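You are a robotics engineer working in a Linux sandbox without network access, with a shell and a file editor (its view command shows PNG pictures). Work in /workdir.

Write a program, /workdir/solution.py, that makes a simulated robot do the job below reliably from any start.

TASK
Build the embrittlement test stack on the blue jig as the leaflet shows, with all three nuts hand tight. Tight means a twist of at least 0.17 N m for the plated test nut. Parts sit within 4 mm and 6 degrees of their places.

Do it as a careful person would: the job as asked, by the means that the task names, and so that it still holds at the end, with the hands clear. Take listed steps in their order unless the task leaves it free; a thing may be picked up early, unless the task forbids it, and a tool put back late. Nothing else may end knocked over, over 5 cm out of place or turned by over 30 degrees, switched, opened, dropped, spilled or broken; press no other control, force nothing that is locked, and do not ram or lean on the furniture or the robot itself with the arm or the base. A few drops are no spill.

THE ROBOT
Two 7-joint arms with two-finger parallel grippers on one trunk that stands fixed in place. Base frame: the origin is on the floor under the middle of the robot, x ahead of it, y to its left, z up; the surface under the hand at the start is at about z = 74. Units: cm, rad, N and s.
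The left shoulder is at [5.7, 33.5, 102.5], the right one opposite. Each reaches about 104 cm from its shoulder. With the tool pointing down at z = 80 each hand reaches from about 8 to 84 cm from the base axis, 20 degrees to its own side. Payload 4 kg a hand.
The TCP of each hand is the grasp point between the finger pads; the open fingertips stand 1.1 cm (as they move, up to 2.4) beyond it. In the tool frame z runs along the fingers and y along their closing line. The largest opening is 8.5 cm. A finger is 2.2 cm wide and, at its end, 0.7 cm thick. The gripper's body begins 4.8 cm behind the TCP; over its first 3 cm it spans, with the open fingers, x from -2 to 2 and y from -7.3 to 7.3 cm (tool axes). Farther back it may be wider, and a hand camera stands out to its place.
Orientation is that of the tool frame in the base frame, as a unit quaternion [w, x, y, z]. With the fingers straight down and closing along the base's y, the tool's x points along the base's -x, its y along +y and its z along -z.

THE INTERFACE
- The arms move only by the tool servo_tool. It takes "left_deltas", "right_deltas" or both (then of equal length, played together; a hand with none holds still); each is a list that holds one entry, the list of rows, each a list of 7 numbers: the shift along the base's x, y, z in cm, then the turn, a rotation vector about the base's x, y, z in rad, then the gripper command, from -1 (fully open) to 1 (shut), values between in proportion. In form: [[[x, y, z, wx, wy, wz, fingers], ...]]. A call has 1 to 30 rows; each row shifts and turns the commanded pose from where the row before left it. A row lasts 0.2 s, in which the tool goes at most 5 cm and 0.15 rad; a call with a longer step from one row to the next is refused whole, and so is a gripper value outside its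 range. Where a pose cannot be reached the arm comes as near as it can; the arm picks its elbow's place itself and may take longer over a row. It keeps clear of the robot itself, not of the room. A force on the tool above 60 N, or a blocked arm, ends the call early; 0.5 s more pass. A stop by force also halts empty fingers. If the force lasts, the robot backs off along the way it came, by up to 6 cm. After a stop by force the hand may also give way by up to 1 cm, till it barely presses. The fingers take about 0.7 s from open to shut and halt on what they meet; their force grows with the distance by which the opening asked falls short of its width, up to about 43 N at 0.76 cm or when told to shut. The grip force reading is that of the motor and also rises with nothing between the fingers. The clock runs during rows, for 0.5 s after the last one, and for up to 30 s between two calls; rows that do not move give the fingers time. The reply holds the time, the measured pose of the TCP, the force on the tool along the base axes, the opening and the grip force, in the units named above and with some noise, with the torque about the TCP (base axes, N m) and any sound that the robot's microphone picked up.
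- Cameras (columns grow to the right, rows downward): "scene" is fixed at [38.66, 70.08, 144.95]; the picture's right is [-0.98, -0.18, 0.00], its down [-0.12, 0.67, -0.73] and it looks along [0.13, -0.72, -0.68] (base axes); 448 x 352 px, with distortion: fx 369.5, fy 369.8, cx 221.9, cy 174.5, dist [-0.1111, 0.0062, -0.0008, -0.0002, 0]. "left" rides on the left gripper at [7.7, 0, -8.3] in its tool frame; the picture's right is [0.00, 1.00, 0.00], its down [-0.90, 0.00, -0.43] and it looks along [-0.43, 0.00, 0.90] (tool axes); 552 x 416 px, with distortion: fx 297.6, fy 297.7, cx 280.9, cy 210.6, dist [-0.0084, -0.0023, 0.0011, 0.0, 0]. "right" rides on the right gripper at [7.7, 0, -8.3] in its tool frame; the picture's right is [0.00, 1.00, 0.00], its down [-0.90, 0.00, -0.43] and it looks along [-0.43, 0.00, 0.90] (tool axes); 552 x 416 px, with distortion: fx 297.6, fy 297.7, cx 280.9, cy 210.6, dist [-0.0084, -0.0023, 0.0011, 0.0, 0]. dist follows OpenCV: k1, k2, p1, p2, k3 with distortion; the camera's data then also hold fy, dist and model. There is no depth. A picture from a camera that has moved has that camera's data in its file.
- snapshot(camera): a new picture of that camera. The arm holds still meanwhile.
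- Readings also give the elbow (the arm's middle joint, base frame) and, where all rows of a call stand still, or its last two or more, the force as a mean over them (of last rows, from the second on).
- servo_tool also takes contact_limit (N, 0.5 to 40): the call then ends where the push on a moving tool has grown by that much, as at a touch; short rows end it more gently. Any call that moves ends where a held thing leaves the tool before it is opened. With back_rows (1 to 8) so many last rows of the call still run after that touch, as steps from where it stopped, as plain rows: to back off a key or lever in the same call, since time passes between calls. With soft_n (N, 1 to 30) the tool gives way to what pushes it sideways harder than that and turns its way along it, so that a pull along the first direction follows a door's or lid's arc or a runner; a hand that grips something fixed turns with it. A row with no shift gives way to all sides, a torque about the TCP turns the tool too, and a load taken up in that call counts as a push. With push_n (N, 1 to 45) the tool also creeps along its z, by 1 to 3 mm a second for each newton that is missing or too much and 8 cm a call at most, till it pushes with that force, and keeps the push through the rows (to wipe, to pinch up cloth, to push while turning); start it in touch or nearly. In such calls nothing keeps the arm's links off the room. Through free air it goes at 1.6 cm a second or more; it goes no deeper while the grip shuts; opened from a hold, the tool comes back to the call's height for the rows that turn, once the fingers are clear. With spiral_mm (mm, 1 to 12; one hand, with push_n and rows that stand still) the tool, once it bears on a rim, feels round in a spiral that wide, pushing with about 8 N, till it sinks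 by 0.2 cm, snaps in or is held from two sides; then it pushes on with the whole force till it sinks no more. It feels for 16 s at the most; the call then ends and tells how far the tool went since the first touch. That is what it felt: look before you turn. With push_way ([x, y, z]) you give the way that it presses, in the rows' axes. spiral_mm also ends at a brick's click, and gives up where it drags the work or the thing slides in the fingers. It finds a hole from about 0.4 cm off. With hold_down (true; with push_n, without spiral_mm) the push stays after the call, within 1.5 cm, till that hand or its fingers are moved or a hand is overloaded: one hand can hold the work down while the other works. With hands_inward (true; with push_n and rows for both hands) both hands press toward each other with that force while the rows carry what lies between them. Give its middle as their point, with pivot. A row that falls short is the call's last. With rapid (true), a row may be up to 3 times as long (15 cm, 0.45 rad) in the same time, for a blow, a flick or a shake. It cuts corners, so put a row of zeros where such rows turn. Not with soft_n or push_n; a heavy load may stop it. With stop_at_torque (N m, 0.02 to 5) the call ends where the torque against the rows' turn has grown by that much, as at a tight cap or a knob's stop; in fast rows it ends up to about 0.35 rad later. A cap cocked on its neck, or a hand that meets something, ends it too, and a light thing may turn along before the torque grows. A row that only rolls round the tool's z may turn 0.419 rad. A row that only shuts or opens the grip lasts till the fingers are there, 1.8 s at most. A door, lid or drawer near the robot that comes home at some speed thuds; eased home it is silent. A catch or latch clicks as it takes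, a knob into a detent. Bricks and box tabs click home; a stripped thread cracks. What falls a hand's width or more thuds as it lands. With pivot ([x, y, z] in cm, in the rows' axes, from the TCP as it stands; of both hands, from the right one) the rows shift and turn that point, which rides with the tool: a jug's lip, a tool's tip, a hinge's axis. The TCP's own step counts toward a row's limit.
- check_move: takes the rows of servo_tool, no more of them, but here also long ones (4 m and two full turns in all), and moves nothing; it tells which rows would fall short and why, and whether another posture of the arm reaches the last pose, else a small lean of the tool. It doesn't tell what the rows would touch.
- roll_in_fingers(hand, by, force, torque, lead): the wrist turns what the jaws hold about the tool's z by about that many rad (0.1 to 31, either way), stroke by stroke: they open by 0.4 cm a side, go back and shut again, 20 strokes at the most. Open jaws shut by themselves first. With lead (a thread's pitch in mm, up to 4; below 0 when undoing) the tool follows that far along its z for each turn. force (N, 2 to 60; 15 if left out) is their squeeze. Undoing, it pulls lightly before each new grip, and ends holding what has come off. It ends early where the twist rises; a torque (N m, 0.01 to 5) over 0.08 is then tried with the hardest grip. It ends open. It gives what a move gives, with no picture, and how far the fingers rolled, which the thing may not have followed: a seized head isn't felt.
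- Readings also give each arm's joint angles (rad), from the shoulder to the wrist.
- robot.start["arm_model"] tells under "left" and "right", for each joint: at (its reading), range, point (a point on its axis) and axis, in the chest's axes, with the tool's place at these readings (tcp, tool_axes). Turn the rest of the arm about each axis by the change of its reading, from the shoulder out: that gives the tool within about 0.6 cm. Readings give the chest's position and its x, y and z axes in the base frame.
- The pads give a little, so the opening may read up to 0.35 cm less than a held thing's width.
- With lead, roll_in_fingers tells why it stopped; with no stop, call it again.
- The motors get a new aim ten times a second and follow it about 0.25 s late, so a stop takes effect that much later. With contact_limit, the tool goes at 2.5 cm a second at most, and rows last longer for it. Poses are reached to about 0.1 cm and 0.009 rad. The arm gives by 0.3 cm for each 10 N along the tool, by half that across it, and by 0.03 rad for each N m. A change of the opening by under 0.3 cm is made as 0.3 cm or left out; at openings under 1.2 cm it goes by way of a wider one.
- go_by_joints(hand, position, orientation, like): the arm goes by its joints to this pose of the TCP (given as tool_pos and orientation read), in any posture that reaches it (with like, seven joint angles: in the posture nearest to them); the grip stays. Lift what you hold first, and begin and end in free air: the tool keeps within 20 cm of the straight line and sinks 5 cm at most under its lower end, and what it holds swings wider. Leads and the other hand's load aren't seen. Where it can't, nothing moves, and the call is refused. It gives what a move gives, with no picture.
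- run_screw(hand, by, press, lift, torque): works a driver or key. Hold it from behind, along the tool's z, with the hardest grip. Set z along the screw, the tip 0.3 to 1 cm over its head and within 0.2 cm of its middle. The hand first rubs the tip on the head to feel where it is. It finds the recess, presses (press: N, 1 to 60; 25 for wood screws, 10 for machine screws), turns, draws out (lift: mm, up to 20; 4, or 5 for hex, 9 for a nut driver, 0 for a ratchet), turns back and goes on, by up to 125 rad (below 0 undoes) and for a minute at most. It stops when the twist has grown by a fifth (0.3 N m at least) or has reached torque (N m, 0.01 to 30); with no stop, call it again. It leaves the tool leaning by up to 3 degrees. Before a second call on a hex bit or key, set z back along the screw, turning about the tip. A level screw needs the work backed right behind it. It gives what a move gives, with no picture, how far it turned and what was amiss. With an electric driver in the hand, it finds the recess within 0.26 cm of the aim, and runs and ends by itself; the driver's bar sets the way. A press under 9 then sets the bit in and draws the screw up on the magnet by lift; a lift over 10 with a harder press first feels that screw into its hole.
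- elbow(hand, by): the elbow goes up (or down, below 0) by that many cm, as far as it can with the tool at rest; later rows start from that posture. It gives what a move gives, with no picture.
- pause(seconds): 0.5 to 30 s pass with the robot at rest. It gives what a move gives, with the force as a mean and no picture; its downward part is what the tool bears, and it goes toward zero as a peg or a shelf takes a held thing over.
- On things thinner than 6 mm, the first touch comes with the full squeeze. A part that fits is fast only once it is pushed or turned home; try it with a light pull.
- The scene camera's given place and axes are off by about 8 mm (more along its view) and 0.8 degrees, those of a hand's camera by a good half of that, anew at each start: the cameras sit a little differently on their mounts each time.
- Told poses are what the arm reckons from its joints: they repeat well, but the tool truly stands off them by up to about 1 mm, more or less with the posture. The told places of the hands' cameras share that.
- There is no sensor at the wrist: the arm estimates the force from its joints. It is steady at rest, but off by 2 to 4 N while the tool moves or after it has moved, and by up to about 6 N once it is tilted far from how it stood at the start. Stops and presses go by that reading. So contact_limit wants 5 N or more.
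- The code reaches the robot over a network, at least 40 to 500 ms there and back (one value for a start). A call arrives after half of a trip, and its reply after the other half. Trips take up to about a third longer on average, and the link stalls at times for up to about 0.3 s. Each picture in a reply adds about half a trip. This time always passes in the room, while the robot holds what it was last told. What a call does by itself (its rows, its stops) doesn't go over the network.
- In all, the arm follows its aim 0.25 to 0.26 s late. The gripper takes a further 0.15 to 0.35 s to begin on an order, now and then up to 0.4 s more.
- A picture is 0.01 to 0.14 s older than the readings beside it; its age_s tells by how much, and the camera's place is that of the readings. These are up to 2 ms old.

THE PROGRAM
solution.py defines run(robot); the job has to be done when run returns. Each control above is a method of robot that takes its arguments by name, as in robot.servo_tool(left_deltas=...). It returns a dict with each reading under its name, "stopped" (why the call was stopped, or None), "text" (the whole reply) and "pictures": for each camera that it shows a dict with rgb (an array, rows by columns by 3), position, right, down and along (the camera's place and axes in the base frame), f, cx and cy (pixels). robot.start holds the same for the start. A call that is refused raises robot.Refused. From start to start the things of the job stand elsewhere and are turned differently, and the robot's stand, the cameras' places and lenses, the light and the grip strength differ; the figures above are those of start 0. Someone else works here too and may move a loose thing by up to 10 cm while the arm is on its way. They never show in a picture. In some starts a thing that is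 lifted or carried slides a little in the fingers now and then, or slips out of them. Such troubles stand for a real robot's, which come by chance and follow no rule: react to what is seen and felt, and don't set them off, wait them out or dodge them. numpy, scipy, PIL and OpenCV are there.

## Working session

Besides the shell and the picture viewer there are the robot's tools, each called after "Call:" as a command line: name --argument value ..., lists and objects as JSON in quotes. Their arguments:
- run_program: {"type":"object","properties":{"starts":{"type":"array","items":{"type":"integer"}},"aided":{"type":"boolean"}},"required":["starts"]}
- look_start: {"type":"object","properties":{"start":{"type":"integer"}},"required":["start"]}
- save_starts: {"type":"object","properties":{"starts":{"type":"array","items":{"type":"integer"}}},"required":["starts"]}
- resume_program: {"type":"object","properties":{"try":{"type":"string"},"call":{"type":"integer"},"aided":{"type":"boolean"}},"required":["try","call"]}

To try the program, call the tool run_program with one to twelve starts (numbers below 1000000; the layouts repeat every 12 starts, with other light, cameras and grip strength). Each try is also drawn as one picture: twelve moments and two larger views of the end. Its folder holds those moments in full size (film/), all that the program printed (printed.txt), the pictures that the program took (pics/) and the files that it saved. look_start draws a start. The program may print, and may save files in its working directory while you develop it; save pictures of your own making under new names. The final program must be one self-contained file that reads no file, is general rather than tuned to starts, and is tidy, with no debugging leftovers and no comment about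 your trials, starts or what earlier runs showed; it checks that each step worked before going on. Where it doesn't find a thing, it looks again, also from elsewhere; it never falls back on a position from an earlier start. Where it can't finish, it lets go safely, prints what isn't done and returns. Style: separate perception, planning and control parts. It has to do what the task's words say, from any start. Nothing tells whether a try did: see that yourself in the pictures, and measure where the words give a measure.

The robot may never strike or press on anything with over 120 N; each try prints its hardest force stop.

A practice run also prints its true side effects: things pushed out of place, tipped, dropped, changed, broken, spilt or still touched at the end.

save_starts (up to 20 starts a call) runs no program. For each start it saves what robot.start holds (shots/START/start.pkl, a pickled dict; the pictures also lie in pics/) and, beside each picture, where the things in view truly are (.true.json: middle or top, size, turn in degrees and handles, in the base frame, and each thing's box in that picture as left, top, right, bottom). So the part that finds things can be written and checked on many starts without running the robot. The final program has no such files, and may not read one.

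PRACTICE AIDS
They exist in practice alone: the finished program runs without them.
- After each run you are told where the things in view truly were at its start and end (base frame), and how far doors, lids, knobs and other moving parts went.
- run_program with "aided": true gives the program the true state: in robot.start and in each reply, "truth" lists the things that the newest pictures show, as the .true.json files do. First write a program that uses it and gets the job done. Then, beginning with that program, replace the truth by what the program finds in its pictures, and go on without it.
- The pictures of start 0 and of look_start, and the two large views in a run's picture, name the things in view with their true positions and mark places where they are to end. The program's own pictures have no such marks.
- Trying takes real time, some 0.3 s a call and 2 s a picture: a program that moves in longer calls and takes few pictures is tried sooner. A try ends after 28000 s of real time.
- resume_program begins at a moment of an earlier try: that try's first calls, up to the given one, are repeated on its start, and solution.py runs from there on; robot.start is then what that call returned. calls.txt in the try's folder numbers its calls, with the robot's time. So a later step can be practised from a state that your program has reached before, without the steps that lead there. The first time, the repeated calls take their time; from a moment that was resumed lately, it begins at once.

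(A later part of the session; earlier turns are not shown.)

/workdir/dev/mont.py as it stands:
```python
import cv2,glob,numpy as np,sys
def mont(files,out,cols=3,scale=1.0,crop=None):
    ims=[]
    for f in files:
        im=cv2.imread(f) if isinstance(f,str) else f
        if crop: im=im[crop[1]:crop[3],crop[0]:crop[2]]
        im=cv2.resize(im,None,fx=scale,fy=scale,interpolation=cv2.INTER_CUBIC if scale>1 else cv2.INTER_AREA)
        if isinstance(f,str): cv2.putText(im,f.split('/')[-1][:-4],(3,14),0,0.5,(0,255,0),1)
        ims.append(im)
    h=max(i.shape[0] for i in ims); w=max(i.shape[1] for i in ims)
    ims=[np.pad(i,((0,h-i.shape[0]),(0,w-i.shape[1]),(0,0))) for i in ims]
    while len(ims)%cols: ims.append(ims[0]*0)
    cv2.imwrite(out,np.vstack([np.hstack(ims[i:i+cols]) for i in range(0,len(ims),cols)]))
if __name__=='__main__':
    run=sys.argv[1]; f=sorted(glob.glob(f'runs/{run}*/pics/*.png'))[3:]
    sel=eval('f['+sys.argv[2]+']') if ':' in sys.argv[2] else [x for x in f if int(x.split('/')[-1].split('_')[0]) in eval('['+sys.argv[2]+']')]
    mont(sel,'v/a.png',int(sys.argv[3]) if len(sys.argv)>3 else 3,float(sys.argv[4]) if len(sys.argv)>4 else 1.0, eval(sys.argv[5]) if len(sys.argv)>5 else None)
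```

```bash
cd /workdir && cat src/e_world.py src/d_find.py
```

```text
class ClothHull:
    """The room that cloth may take up: the cells that look like cloth from every side."""

    def __init__(self, board):
        self.cells = board.pose(grid(0.8, 60, 31, 7.3) + [0, -7, 7.1])
        self.sightings = np.zeros(len(self.cells), int)
        self.points = np.zeros((0, 3))

    def carve(self, views):
        for view in views:
            seen = view.shows(self.cells)
            keep = ~seen | view.covered(~opened(~view.cloth, 7), view.project(self.cells))
            self.cells, self.sightings = self.cells[keep], (self.sightings + seen)[keep]
        cells = self.cells[self.sightings > 0]
        foot = self.cells[(self.sightings > 1) & (self.cells[:, 2] < self.cells[:, 2].min() + 1)]
        self.points = cells[cKDTree(foot[:, :2]).query(cells[:, :2])[0] < 1.7] if len(foot) else foot


class World:
    """What is known of the table top."""

    STAND = 0.8         # height of the rails and pegs on which plates and washers are kept
    STANDS = {"plate": "rails", "washer": "peg"}
    COUNTS = {"bolt": 3, "plate": 2, "sleeve": 3, "washer": 3, "nut": 3}

    def __init__(self, jig):
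        self.jig, self.stack, self.things, self.stands = jig, [], [], []
        self.board = Thing("board", jig.pose @ Pose([0, 7, -1.8]))
        self.table = self.board.p[2] - 0.5
        self.hull = ClothHull(self.board)
        self.leaflet = Thing("leaflet", self.board.pose @ Pose([0, 23, 13], rot(UP * np.pi / 2) @ rot(EX * np.pi / 2)))

    def loose(self, kind):
        return best_of([t for t in self.things if t.kind == kind], None)

    def misses(self, kind):
        """Whether the place of a part of this kind is in doubt."""
        sure = [t for t in self.things if t.score > 0.8] + self.stack
        return sum(t.kind == kind for t in sure) < self.COUNTS[kind]

    def all_things(self):
        return [self.jig, self.leaflet, *self.stack, *self.things]

    def around(self, point, reach, but=None):
        return [t for t in self.all_things() if t is not but and norm((t.p - point)[:2]) < reach + t.shape.radius]

    def coloured(self):
        return [t for t in self.all_things() if t.kind in ("jig", "leaflet", "sleeve")]

    def ground(self, points, margin=0.0):
        """Height of the table or the board under the points."""
        local = np.abs(self.board.pose.local(points))
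        return self.table + 1.0 * np.all(local[..., :2] < [33 + margin, 12.5 + margin], -1)

    def in_work_area(self, point):
        along, back, _ = self.board.pose.local(point)
        return abs(along) < 58 and -38 < back < 26

    def footholds(self, kind, eye, point):
        """Places near a line of sight on which a thing could rest."""
        def at(level):
            return eye + (point - eye) * (level + 0.9 - eye[2]) / (point[2] - eye[2]) - 0.9 * UP

        levels = [self.table] if self.ground(point, -2.5) == self.table else []
        if self.ground(point, 2.0) > self.table:
            levels += [self.table + 1] + [self.table + 1 + self.STAND] * (kind in self.STANDS)
        return [at(level) for level in levels]

    def seeds(self, views, centre, reach, hints=(), see_through=()):
        """The patches that no known thing explains, the clearest first, each with the views that show it."""
        known = self.all_things() + self.stands
        seeds = [(1.0, views[0], hint) for hint in hints]
        seeds += [(strength, view, view.on_level(uv, self.table + 1.7))
                  for view in views for uv, strength in blobs(view, self.table, known)]
        tried = []
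        for _, view, seed in sorted(seeds, key=lambda s: -s[0]):
            eye = view.pose.p
            if (not self.in_work_area(seed) or any(norm(seed - old) < 1.0 for old in tried)
                    or centre is not None and norm((seed - centre)[:2]) > reach
                    or any(t.hides((seed + (seed - eye) * 0.1)[None], eye, 0.45)[0]
                           for t in self.around(seed, 12) if t.kind not in see_through)):
                continue
            tried.append(seed)
            showing = [v for v in views if v is not view and v.shows(seed[None], 12)[0]]
            yield seed, [view] + sorted(showing, key=lambda v: norm(v.pose.p - seed))[:2]

    def discover(self, views, centre=None, reach=np.inf, hints=()):
        """Identifies the things that stand or lie on the table and the board."""
        for seed, showing in self.seeds(views, centre, reach, hints):
            others, eye = self.around(seed, 12), showing[0].pose.p
            best = max((identify(kind, self.footholds(kind, eye, seed), showing, others) for kind in RESTS), key=merit)
            if best.score > 0.5:
                self.admit(refit(best, showing, others))

    def find_fallen(self, kind, views, centre=None, reach=np.inf):
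        """Looks for a missing part in any attitude, also on top of other things."""
        doubted = [t for t in self.things if t.score <= 0.8]
        self.things = [t for t in self.things if t not in doubted]
        for seed, showing in itertools.islice(self.seeds(views, centre, reach, see_through=CARRIERS), 4 + 3 * len(views)):
            if not self.misses(kind):
                break
            eye = showing[0].pose.p
            for level in (2.8, 7.5) if len(showing) > 1 else ():
                point = eye + (seed - eye) * (self.table + level - eye[2]) / (seed[2] - eye[2])
                if level < 5 or self.jig.shape.distance(self.jig.pose.local(point * [[1, 1, 0]] + self.jig.p[2] * UP))[0] < 2:
                    others = self.around(point, 12)
                    for thing in identify_fallen(kind, point, showing, others):
                        if thing.score > 0.65 and self.is_borne(thing):
                            self.admit(refit(thing, showing, others))
        for thing in doubted:
            self.admit(thing)

    def is_borne(self, thing):
        """Whether a thing touches what could bear it, without being sunk into it."""
        skin = thing.skin
        above_ground = np.min(skin[:, 2] - self.ground(skin, -0.3))
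        gaps = [t.shape.distance(t.pose.local(skin)).min() for t in self.around(thing.p, 8) + self.stands]
        on_cloth = np.any(np.linalg.norm(self.hull.points - thing.p, axis=1) < 3)
        return above_ground > -0.35 and (min([above_ground] + gaps) < 0.45 or on_cloth)

    def admit(self, thing):
        """Adds a well supported thing, unless a better supported one is in its place."""
        if thing.score < 0.6 or thing.evidence < 1.5 or not self.in_work_area(thing.p):
            return
        if thing.kind != "washer" and any(t.kind == "peg" and norm(t.p - thing.p) < 0.7 for t in self.stands):
            return
        rivals = [t for t in self.around(thing.p, thing.shape.radius) if t.overlaps(thing) or thing.overlaps(t)
                  or norm(t.p - thing.p) < 0.9 and (t.kind == "ring") == (thing.kind == "ring") and t in self.things]
        if all(t in self.things and merit(thing) > merit(t) for t in rivals):
            self.things = [t for t in self.things if t not in rivals] + [thing]

    def review(self, views, centre, reach, wanted):
        """Brings what is known around a place up to date: things may have been moved, or been mistaken."""
        self.hull.carve(views)
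        doubted = []
        for thing in [t for t in self.things if norm((t.p - centre)[:2]) < reach]:
            others, central = self.around(thing.p, 10, thing), norm(thing.p - centre) < 1
            if central or all(Trace(view, thing, others).share > 0.5 for view in views):
                self.things.remove(thing)
                thing = refit(thing, views, others)
                (doubted if thing.score < (0.9 if central else 0.8) else self.things).append(thing)
        self.discover(views, centre, reach, [thing.p for thing in doubted])
        for thing in doubted:
            self.admit(thing)
        if self.misses(wanted):
            self.find_fallen(wanted, views, centre, reach)

    def lies_on_jig(self, thing):
        along, back, up = self.jig.pose.local(thing.skin).T
        return bool(np.any((np.abs(along) < 9) & (np.abs(back) < 2.6) & (up > 1)))

    def is_filled(self, seat):
        return any(t.kind == seat.kind and norm(t.p - seat.p) < 1 for t in self.stack)

    def seat(self, seat, part):
        self.things = [t for t in self.things if t.kind != part.kind or norm(t.p - part.p) > 1.5]
        self.stack.append(part.at(Pose(seat.p, part.pose.R)))

    def take(self, thing):
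        """Notes that a thing is in the hand; the rails or the peg that bore it stay behind."""
        self.things.remove(thing)
        if thing.kind in self.STANDS and abs(thing.skin[:, 2].min() - self.table - 1 - self.STAND) < 0.25:
            self.stands.append(Thing(self.STANDS[thing.kind], thing.pose))


# ======================================================================================
# Perception: finding things
# ======================================================================================

RESTS = {   # ways to lie: tilt of the axis, range of headings that differ, how many are tried (degrees)
    "bolt": [(0, 60, 4), (94, 360, 30)],
    "nut": [(0, 60, 4), (90, 180, 9), (33, 360, 10)],
    "sleeve": [(0, 360, 1), (90, 180, 9), (27, 360, 8)],
    "washer": [(0, 360, 1), (20, 360, 6)],
    "plate": [(0, 180, 36)],
    "ring": [(0, 360, 1)],
}
CLARITY = {     # share of a thing's edges that a picture usually shows; polished steel hides many
    "jig": 0.65, "plate": 0.68, "bolt": 0.55, "nut": 0.64, "sleeve": 0.8, "washer": 0.8, "ring": 0.75,
    "leaflet": 0.8,
}
SEATED = {"bolt": 0.85, "plate": 0.65, "sleeve": 0.2, "washer": 0.55, "nut": 0.7}     # least scores on the stack
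LEVEL = firmness([1, 1, 0.015], [1e-4, 1e-4, 0.3])
ANY_TILT = firmness([1, 1, 0.12], [0.15, 0.15, 0.3])


def likeness(view, thing):
    """How well the colours inside a thing suit its material, from 0 to 1."""
    core = thing.pose(thing.shape.core)
    uv = view.project(core)
    uv = uv[view.shows(core) & ~view.covered(view.under_cloth, uv)]
    if not len(uv):
        return 0.0
    blue, yellow = sample(view.tint, uv).T
    if thing.kind == "sleeve":
        inside = yellow - 0.28
    elif thing.kind == "jig":
        inside = blue - 0.15
    elif thing.kind == "ring":
        inside = np.minimum(blue + 0.3, 0.02 - blue)
    else:
        inside = np.minimum(blue + 0.13, 0.32 - blue)
    return float(np.mean(0.5 + 0.5 * np.tanh(inside / 0.08)))


def judge(thing, views, others=()):
    """Sets a thing's score (near 1 where edges and colours match) and its evidence (how much matches)."""
    traces = [t for t in (Trace(view, thing, others) for view in views) if t.share > 0.15]
    thing.score = thing.evidence = 0.0
    if traces:
        length = sum(t.weights.sum() for t in traces)
        matched = sum(t.weights @ t.agreement(t.view.edge_field, t.uv) for t in traces)
        colour = np.mean([likeness(t.view, thing) for t in traces])
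        thing.score = matched / length / CLARITY[thing.kind] * min(1.0, 0.3 + colour)
        if thing.kind == "sleeve":
            thing.score += 0.4 * (np.mean([brass_contrast(thing, t.view, np.zeros((1, 3))) for t in traces]) - 0.5)
        thing.evidence = (thing.score - 0.45) * length * thing.shape.spacing / len(traces)
    return thing


def best_of(things, count):
    return sorted(things, key=lambda thing: -thing.score)[:count]


def resting_guesses(kind, rest, foothold, views, step=0.3):
    """For each heading, the best place at which a thing that lies so covers the foothold."""
    tilt, span, count = rest
    tilted = rot(EY * tilt * DEG)
    corners = SHAPES[kind].corners @ tilted.T
    shifts = at_height(grid(step, *(np.abs(corners[:, :2]).max(0) + 0.5)), 0)
    middle = foothold - UP * corners[:, 2].min()
    turns = [rot(UP * span * DEG * i / count) for i in range(count)]
    return [best_shift(Thing(kind, Pose(middle, turn @ tilted)), views, shifts @ turn.T, step) for turn in turns]


def settle(guess, views, others=()):
    """Fits a resting thing; one that stands level is left so unless a tilt suits it clearly better."""
    priors = [ANY_TILT] if guess.pose.axis[2] < 0.9999 else [LEVEL, ANY_TILT]
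    fits = [judge(fit(guess, views, prior, others), views, others) for prior in priors]
    return fits[-1] if fits[-1].score > fits[0].score + 0.12 else fits[0]


def merit(thing):
    """What speaks for a fit; standing level is the likelier way to lie."""
    return thing.evidence + 0.7 * (thing.pose.axis[2] > 0.9999)


def spins(thing):
    """A thing, and if it has a hexagon, the same turned about its axis by each 15 degrees."""
    angles = (0, 15, -15, 30) if thing.kind in ("bolt", "nut") else [0]
    return [thing.at(thing.pose @ Pose(R=rot(UP * angle * DEG))) for angle in angles]


def refit(thing, views, others=()):
    return max((settle(turned, views, others) for turned in spins(thing)), key=merit)


def identify(kind, footholds, views, others=()):
    """The resting thing of this kind that best explains what the views show at one of the footholds."""
    level, tilted = [], []
    for foothold in footholds:
        level += best_of(resting_guesses(kind, RESTS[kind][0], foothold, views), 1)
        for rest in RESTS[kind][1:]:
            tilted += resting_guesses(kind, rest, foothold, views)
    fits = [settle(guess, views, others) for guess in best_of(level, 2) + best_of(tilted, 3) if guess.score > 0]
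    return max(fits, key=merit, default=Thing(kind, Pose()))


@lru_cache
def tumbles(kind):
    """Turns that cover the ways in which a fallen thing can lie."""
    if kind == "plate":
        angles = itertools.product(range(0, 180, 6), (0, -14, 14, -28, 28), (0, -30, 30))
        return [rot(UP * yaw * DEG) @ rot(EY * pitch * DEG) @ rot(EX * roll * DEG) for yaw, pitch, roll in angles]
    turns = []
    for tilt in np.arange(0, 140 if kind == "bolt" else 91, 15) * DEG:
        count = max(1, round((28 if kind == "bolt" else 20) * np.sin(tilt)))
        turns += [rot(UP * 2 * np.pi * i / count) @ rot(EY * tilt) @ rot(UP * spin * DEG)
                  for i in range(count) for spin in ((0, 20, 40) if kind == "nut" else (0,))]
    return turns


def identify_fallen(kind, seed, views, others=()):
    """Things of this kind, at any slant and up to 3 cm nearer or farther, that cover the seed in the first view."""
    eye, step = views[0].pose.p, 0.45 if kind == "plate" else 0.3
    offsets = grid(step, *[SHAPES[kind].radius + 0.5] * 2)
    guesses = []
    for turn in tumbles(kind):
        guess = Thing(kind, Pose(seed, turn))
        plane, outline = guess.profile(eye)
        covering = outline.distance(at_height(-offsets, 0)) < 0.4
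        guesses.append(best_shift(guess, views[:1], offsets[covering] @ plane.T, step))
    slides = grid(0.3, 0.35, 0.35, 3.1)
    guesses = [best_shift(guess, views, slides @ swing(UP, unit(eye - guess.p)).T, 0.3, others)
               for guess in best_of(guesses, 70)]
    free = firmness([1, 1, 1], [0.3, 0.3, 0.3])
    return [judge(fit(fit(guess, views, free, others), views, free, others), views, others) for guess in best_of(guesses, 6)]


def blobs(view, level, known):
    """Pixels and strengths of the small patches with crisp, unexplained edges running in several directions."""
    blur = 0.75 * view.focal[0] / max(view.pose.p[2] - level, 15)
    gx, gy = view.gradient
    strength = (gx * gx + gy * gy).sum(2)
    crisp = strength / (strength + (2.5 * view.grain) ** 2 + 0.035 ** 2)
    crisp[view.own_fingers | view.explained(known) | ndimage.binary_dilation(view.cloth, iterations=3)] = 0
    field = view.edge_field * crisp[..., None]
    mixed = cv2.GaussianBlur(np.linalg.norm(field, axis=2), (0, 0), blur)
    mixed -= np.linalg.norm(cv2.GaussianBlur(field, (0, 0), blur), axis=2)
    peaks = (mixed == ndimage.maximum_filter(mixed, int(2.5 * blur))) & (mixed > 0.17)
    return zip(np.argwhere(peaks)[:, ::-1].astype(float), mixed[peaks])


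def find_jig(view):
    """The blue jig, with its y axis pointing away from the robot; None if the view doesn't show it whole."""
    found = []
    for least in (0.15, 0.35):
        labels, count = ndimage.label(opened(view.tint[..., 0] > least, 7) & ~view.own_fingers)
        for label in range(1, count + 1):
            points = view.on_level(np.argwhere(labels == label)[::5, ::-1], TABLE_GUESS + 3)
            if len(points) > 100 and 3 < norm(points.std(0)) < 9:
                foothold = points.mean(0) - 2 * UP
                for guess in best_of(resting_guesses("jig", (0, 180, 45), foothold, [view], 0.5), 2):
                    prior = firmness([2, 2, 0.5], [1e-3, 1e-3, 0.3])
                    found.append(judge(fit(guess, [view], prior, reaches=(0.8, 0.6, 0.4, 0.3, 0.2, 0.2)), [view]))
    for jig in best_of(found, 1):
        if jig.score > 0.65 and Trace(view, jig).share > 0.75:
            return jig.at(Pose(jig.p, rot(UP * (wrap(jig.pose.yaw + np.pi / 2, np.pi) - np.pi / 2))))
    return None


def find_leaflet(guess, views):
    """The leaflet, which stands within a hand's width and some degrees of the guess."""
    turned = [guess.at(guess.pose.turned(rot(UP * angle * DEG))) for angle in range(-15, 16, 3)]
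    prior = firmness([1, 1, 0.01], [1e-4, 1e-4, 0.1])
    fits = [fit(best_shift(leaflet, views, grid(0.7, 7, 12, 0), 0.7), views, prior, reaches=(0.7, 0.4)) for leaflet in turned]
    return max((judge(leaflet, views) for leaflet in fits), key=lambda leaflet: leaflet.score)


def in_seat(seat, views, others):
    """The part that the views show upright in a seat or, for a nut, on the thread above it; else None."""
    heights = np.arange(0, NUT_RUN + 0.3, 0.3) if seat.kind == "nut" else [0]
    guesses = [turned.at(turned.pose.raised(height)) for turned in spins(seat) for height in heights]
    prior = firmness([0.05, 0.05, 0.3], [0.01, 0.01, 0.2])
    part = max((judge(fit(guess, views, prior, others), views, others) for guess in guesses), key=merit)
    upright = norm((part.p - seat.p)[:2]) < 0.3 and angle_between(part.pose.axis, UP) < 4 * DEG
    return part.at(Pose(part.p, rot(UP * part.pose.yaw))) if upright and part.score > SEATED[seat.kind] else None


def in_hand(view, load):
    """The held thing as the view shows it, in the tool frame: it may have slid between the fingers."""
    def best_fit(guesses, prior):
        return max((judge(fit(guess, [view], prior), [view]) for guess in guesses), key=lambda thing: thing.evidence)

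    def turned(thing):
        return spins(thing) if thing.kind == "bolt" else [thing]

    tool = view.tool
    expected = load.at(tool @ load.pose)
    spin = 0.15 if load.kind == "bolt" else 0.01
    pitch = 0.02 if load.kind in ("bolt", "plate") else 0.003
    kept = best_fit(turned(expected), firmness([0.15, 0.06, 0.015], [0.003, pitch, spin], tool.R))
    pivot = Pose(tool([0, 0, 1.5]))
    swung = [pivot.turned(rot(tool.R[:, 1] * angle * DEG)) @ pivot.inverse() @ kept.pose for angle in range(-42, 43, 6)]
    guesses = [best_shift(kept.at(pose), [view], grid(0.15, 1.5, 0, 1.5) @ tool.R.T, 0.15) for pose in swung]
    loose = firmness([0.4, 0.06, 0.4], [0.005, 0.15, spin], tool.R)
    slid = best_fit(turned(best_fit([kept] + best_of(guesses, 3), loose)), loose)
    best = slid if slid.score > kept.score + 0.1 and slid.evidence > 1.2 * kept.evidence else kept
    alike = [tool.inverse() @ best.pose @ Pose(R=rot(UP * turn * DEG)) for turn in (-60, 0, 60)]
    return best.at(min(alike, key=load.pose.angle_to) if load.kind == "bolt" else alike[1])
```

```bash
cd /workdir && cat dev/debug.py dev/inject.py dev/measure.py dev/lab.py dev/lg.sh
```

```text
# ---------------- dev only ----------------
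import time as _time, pickle as _pickle
np.set_printoptions(precision=2,suppress=True,linewidth=220)
_LOG=open('log.txt','w'); _JL=open('joints.txt','w'); _T0=_time.time(); _S={'t':0,'n':0,'truth':[],'views':[]}
_KIND={'plated test bolt':'bolt','spacer sleeve':'sleeve','plated test nut':'nut','hardened washer':'washer','hardened plate':'plate','bolt jig':'jig'}
def _log(*a): print('[%d %4.0f %4.0f]'%(_S['n'],_S['t'],_time.time()-_T0),*a,file=_LOG,flush=True)
def _true(kind,p):
    c=[t for t in _S['truth'] if _KIND.get(t['name'])==kind]
    if not c: return ''
    t=min(c,key=lambda t:norm(t['centre']-p)); return 'err%s tilt %s yaw %s'%(p-t['centre'],t['tilt'],t['yaw'])
def _th(t): return '%s%s t%.0f y%.0f s%.2f e%.1f'%(t.kind,t.p,angle_between(t.pose.axis,UP)/DEG,t.pose.yaw/DEG,t.score,t.evidence)
class _Robot:
    def __init__(s,r): s.r=r; s.start=r.start; s.Refused=r.Refused
    def __getattr__(s,name):
        def f(**k):
            _S['n']+=1
            r=getattr(s.r,name)(**k)
            _S['t']=r.get('t',_S['t'])
            if r.get('truth'): _S['truth']=r['truth']
            opts={a:b for a,b in k.items() if not a.endswith('deltas')}
            side=k.get('hand') or ('left' if 'left_deltas' in k else 'right')
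            if name in('servo_tool','elbow','roll_in_fingers','go_by_joints'): print(_S['n'],side,name,*r[side+'_tool_pos'],*r[side+'_orientation'],*r[side+'_elbow'],*r[side+'_joint angles'],file=_JL,flush=True)
            if name=='check_move':
                if 'fall short' in r['text']: _log('   check',r['text'][:260])
            elif name!='snapshot' and (opts or r['stopped']):
                _log('   ',name,opts if name=='servo_tool' else (r.get('fingers rolled'),r[side+'_joint angles'] if name=='go_by_joints' else ''),r[side+'_tool_pos'],'gap',r[side+'_finger_gap'],'F',r[side+'_contact_force'],(r['stopped'] or '').replace('; the commanded pose is now the measured one','').replace('the force on the tool changed by as much as was asked; the commanded pose now lies on the row\'s line, as far along as the tool got','TOUCH')[:300],
                  {a:b for a,b in r.items() if 'spiral_mm' in k and not a.startswith(('left','right','chest')) and a not in('t','text','stopped','truth','pictures')} or '')
            return r
        return f
def _wrap(owner,name,after=None,before=None):
    g=owner[name] if isinstance(owner,dict) else getattr(owner,name)
    def f(*a,**k):
        if before: before(*a,**k)
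        try: r=g(*a,**k)
        except Mishap as e:
            if not getattr(e,'seen',0): e.seen=1; _log('MISHAP',name,e)
            raise
        if after: after(r,*a,**k)
        return r
    if isinstance(owner,dict): owner[name]=f
    else: setattr(owner,name,f)
def _look(v,arm,*a,**k):
    v.n=_S['n']
    _pickle.dump(dict(n=v.n,picture={a:b for a,b in v.picture.items() if a!='rgb'},side=arm.side,tcp=v.tool.p,gap=v.gap,error=(arm.camera.error.p,arm.camera.error.R),cast=arm.camera.cast,
        load=arm.load and (arm.load.kind,arm.load.p,arm.load.pose.R),truth=_S['truth'],
        world=_S['job'].world and {k:[(t.kind,t.p,t.pose.R,t.score,t.evidence) for t in ts] for k,ts in (('jig',[_S['job'].world.jig,_S['job'].world.leaflet]),('stack',_S['job'].world.stack),('things',_S['job'].world.things))}),open('views.pkl','ab'))
_wrap(Arm,'look',_look)
_G=globals()
_wrap(_G,'find_jig',lambda r,v:_log('find_jig',r and _th(r),r and _true('jig',r.p)))
_wrap(_G,'calibrate',lambda r,vs,*a,**k:_log('calibrate',len(vs),_th(r),_true('jig',r.p),'cam',vs[0].camera.error.p,rotvec(vs[0].camera.error.R)/DEG,'cast %.2f'%vs[0].camera.cast))
_wrap(_G,'find_leaflet',lambda r,g,v:_log('leaflet',r.p-g.p,rotvec(r.pose.R@g.pose.R.T)/DEG,r.score))
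_wrap(Job,'survey',lambda r,j:[_log('  found',_th(t)) for t in sorted(j.world.things,key=lambda t:t.kind)]+[_log('hull',len(j.world.hull.points))])
_wrap(Job,'examine',lambda r,j,p,*a,**k:_log('examine',p,a[:2],[v.n for v in r],[_th(t)+' '+_true(t.kind,t.p) for t in j.world.things if norm(t.p-p)<3 or len(a)>1 and t.kind==a[0]]))
_wrap(Job,'sweep',lambda r,j,arm,*a:_log('sweep',arm.side,a,[v.n for v in r]))
def _gr(r,j,*a):
    arm,t,g=r; l,y=arm.reach.angles(g.tool); s=arm.reach.wrist(g.tool)[2]
    _log('grasp',arm.side,_th(t),'tcp',g.tool.p,'lean %.0f spin %.0f open %.1f w %.1f slack %.1f'%(norm(l)/DEG,s/DEG,g.opening,g.width,arm.reach.slack(g.tool)),'seat' if can_seat(g.load) else 'DETOUR')
_wrap(Job,'choose_grasp',_gr)
_wrap(Job,'pick',lambda r,j,arm,t,g:_log('picked gap',arm.gap,'load',arm.load.p,_true(t.kind,arm.pose(arm.load.p))))
def _ih(r,v,load): _log('in_hand',v.n,'d',r.p-load.p,'rot',rotvec(r.pose.R@load.pose.R.T)/DEG,'s%.2f'%r.score,_true(r.kind,v.tool(r.p)))
_wrap(_G,'in_hand',_ih)
_wrap(_G,'common_shift',lambda r,ts,*a:_log('shift',r,_true('jig',ts[0].p+r)))
_wrap(Job,'present',lambda r,j,arm,*a:r[0] and _log('present','seat' if r[0].seat else 'table',r[0].goal.p,'lean %.0f'%(norm(arm.reach.angles(arm.pose)[0])/DEG)))
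_wrap(Job,'insert',lambda r,j,arm,g,v:_log('insert',r,'off',arm.pose(arm.load.p)-g.p,_true(arm.load.kind,g.p)))
_wrap(Job,'set_down',lambda r,j,arm,g,**k:_log('set_down',r))
_wrap(Job,'add_part'); _wrap(Job,'recover',None,lambda j,*a:_log('recover'))
_wrap(_G,'in_seat',lambda r,seat,vs,o:_log('in_seat',[v.n for v in vs],r and ('d',r.p-seat.p,'s%.2f'%r.score),_true(seat.kind,seat.p)))
_wrap(World,'find_fallen',lambda r,w,k,vs,*a:_log('find_fallen',k,[v.n for v in vs],[_th(t) for t in w.loose(k)]))
_wrap(Job,'put_back',None,lambda j,a:_log('put_back'))
_wrap(Job,'inspect_stack',lambda r,j,k:_log('inspected',[_th(t) for t in j.world.stack]))
_wrap(Job,'retighten',None,lambda j,n:_log('retighten',_th(n)))
_oinit=Job.__init__
def _init(j,r): _oinit(j,r); _S['job']=j
Job.__init__=_init
_run=run
def run(robot):
    cv2.setNumThreads(1)
    _run(_Robot(robot)); _log('end'); print('calls',_S['n'],'sim',_S['t'],'real %.0f cpu %.0f MB %.0f'%(_time.time()-_T0,_time.process_time(),__import__('resource').getrusage(0).ru_maxrss/1024))

# ---- dev: forced drops ----
_INJ={'done':set(),'f':None,'rng':None}
_ocarry=Job.carry
def _carry(j,arm,seats,spoilt):
    if _INJ['rng'] is None: _INJ['rng']=np.random.default_rng(int(abs(arm.robot.start['left_tool_pos'][0]*1000+arm.robot.start['right_tool_pos'][1]*77777))+INJ_SEED)
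    L=j.layer()
    if seats and L.name not in _INJ['done'] and L.kind in INJ_KINDS and can_seat(arm.load) and _INJ['rng'].random()<1/len(seats):
        _INJ['done'].add(L.name); _INJ['f']=_INJ['rng'].uniform(*INJ_RANGE.get(L.kind,(0.7,1.05)))
    return _ocarry(j,arm,seats,spoilt)
Job.carry=_carry
_orun=Arm.run
def _arun(arm,rows):
    if _INJ['f'] is not None and arm.load:
        f,_INJ['f']=_INJ['f'],None; i=min(int(f*len(rows)),len(rows)); _log('INJECT',arm.load.kind,'row',i,'of',len(rows))
        load,arm.load=arm.load,None
        rows=(rows+arm.still(3)); o=1-2*(arm.gap+1.5)/OPEN; a=max(i-2,0)
        rows=rows[:a]+[r[:6]+[o] for r in rows[a:a+3]]+[[0.]*6+[o]]*2
        if len(rows)>25: arm.play(rows[:-25])
        arm.play(rows[-25:]); arm.play([[0,0,1.5,0,0,0,o]]*2+arm.still(4)); arm.lost_at=arm.pose(load.p)
        raise Mishap(f'INJECTED drop of {load.kind}')
    return _orun(arm,rows)
Arm.run=_arun
INJ_SEED=0; INJ_KINDS=('bolt','plate','sleeve','washer','nut'); INJ_RANGE={'plate':(0.3,1.05)}

# ---- dev: measure the twist at which each nut turns on ----
_obuild=Job.build
def _build(j):
    _obuild(j)
    for nut in [t for t in j.world.stack if t.kind=='nut']:
        options = [(arm.reach.strain(tool, 9), arm, tool) for arm in j.arms.values() for tool, hold, cost in grip_poses(nut) if hold is HOLDS["nut"][0] and cost < 0.1]
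        _, arm, tool = min(options, key=lambda o: o[0]+3*(o[1] is not j.working)+3*(o[1].reach.wrist(o[2])[2]<1.2))
        j.use(arm).opening=3.8; arm.arrive(j.world,tool.raised(3)); arm.feel(tool.raised(2.8),tool); arm.look(); arm.set_fingers(0.0)
        out=[]
        for k in range(9):
            r=arm.call('servo_tool',**{arm.side+'_deltas':[[[0,0,0,0,0,-0.012*(k>0),1.0]]+arm.still(2)]}); out.append(r[arm.side+'_ft_torque'][2])
            if abs(out[-1]-out[0])>0.45: break
        _log('TWIST gap',arm.gap,out,_true('nut',nut.p)); arm.look(); _log('   after',_true('nut',nut.p))
        arm.set_fingers(3.8); j.rise(arm)
Job.build=_build
import pickle,sys,glob,os
import numpy as np, cv2
np.set_printoptions(precision=2,suppress=True,linewidth=200)
sys.path.insert(0,'/workdir/dev')
from mont import mont
for f in sorted(glob.glob('/workdir/src/*.py')): exec(compile(open(f).read(),f,'exec'))
KIND={'plated test bolt':'bolt','spacer sleeve':'sleeve','plated test nut':'nut','hardened washer':'washer','hardened plate':'plate','bolt jig':'jig'}
def _thing(r):
    t=Thing(r[0],Pose(r[1],r[2]),r[3]); t.evidence=r[4]; return t
class Run:
    def __init__(s,name):
        s.dir=glob.glob(f'/workdir/runs/{name}*')[0] if not os.path.isdir(f'/workdir/runs/{name}') else f'/workdir/runs/{name}'
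        s.recs=[]; f=open(s.dir+'/views.pkl','rb')
        try:
            while 1: s.recs.append(pickle.load(f))
        except Exception: pass
        s.pics=sorted(glob.glob(s.dir+'/pics/*.png'),key=lambda p:int(os.path.basename(p).split('_')[0]))[3:]
        s.pics=s.pics[len(s.pics)-len(s.recs):] if len(s.pics)>len(s.recs) else s.pics
        snaps=[int(l.split()[0]) for l in open(s.dir+'/calls.txt') if 'snapshot' in l] if os.path.exists(s.dir+'/calls.txt') else []
        s.ids=[r['n'] if 'n' in r else snaps[i] for i,r in enumerate(s.recs)]
    def rec(s,n): return s.recs[s.ids.index(n)]
    def world(s,n):
        w=s.rec(n)['world']; W=World(_thing(w['jig'][0])); W.leaflet=_thing(w['jig'][1]) if len(w['jig'])>1 else W.leaflet; W.stack=[_thing(r) for r in w['stack']]; W.things=[_thing(r) for r in w['things']]; return W
    def load(s,n):
        l=s.rec(n)['load']; return l and Thing(l[0],Pose(l[1],l[2]))
    def view(s,n,cam=None,W=None):
        r=s.rec(n); pic=dict(r['picture']); pic['rgb']=cv2.imread(s.pics[s.ids.index(n)])[...,::-1]
        if cam is None:
            last=[q for q in s.recs if q['side']==r['side']][-1]
            cam=Camera(); cam.error=Pose(*last['error']); cam.cast=last['cast']
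        W=W or (r['world'] and s.world(n)); v=View(pic,cam,r['tcp'],r['gap'],W.coloured() if W else None)
        if r['load']: l=s.load(n); v.known.append(l.at(v.tool@l.pose))
        v.n=n; return v
    def truth(s,n):
        out=[]
        for t in s.rec(n)['truth']:
            if t['name'] in KIND:
                th=Thing(KIND[t['name']],Pose(t['centre'],rot(UP*t['yaw']*DEG))); th.tilt=t['tilt']; th.yawdeg=t['yaw']; out.append(th)
        return out
def th(t): return '%s%s t%.0f y%.0f s%.2f e%.1f'%(t.kind,t.p,angle_between(t.pose.axis,UP)/DEG,t.pose.yaw/DEG,t.score,t.evidence)
def draw(view,things,s=3,crop=None,others=(),at=None,dots=True):
    im=cv2.resize(view.rgb[...,::-1],None,fx=s,fy=s,interpolation=cv2.INTER_CUBIC)
    for i,t in enumerate(things if dots else []):
        tr=Trace(view,t,[o for o in others if o is not t])
        for u in tr.uv: cv2.circle(im,tuple(int(round(x*16)) for x in (u+.5)*s-.5),14,[(0,0,255),(0,255,0),(255,0,255),(0,255,255)][i%4],-1,cv2.LINE_AA,4)
    if crop:
        c=np.clip((view.project(things[0].p if at is None else at)).astype(int),crop,view.size-crop)*s; w=crop*s
        im=im[c[1]-w:c[1]+w,c[0]-w:c[0]+w]
    return im
#!/bin/bash
# usage: lg.sh RUN  -> compact log
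grep -v "  found\|calibrate\|go_by\|find_jig" /workdir/runs/$1*/log.txt | sed 's/servo_tool //; s/contact_limit/cl/; s/    */ /g; s/stopped in row//' | cut -c1-${2:-220}
```

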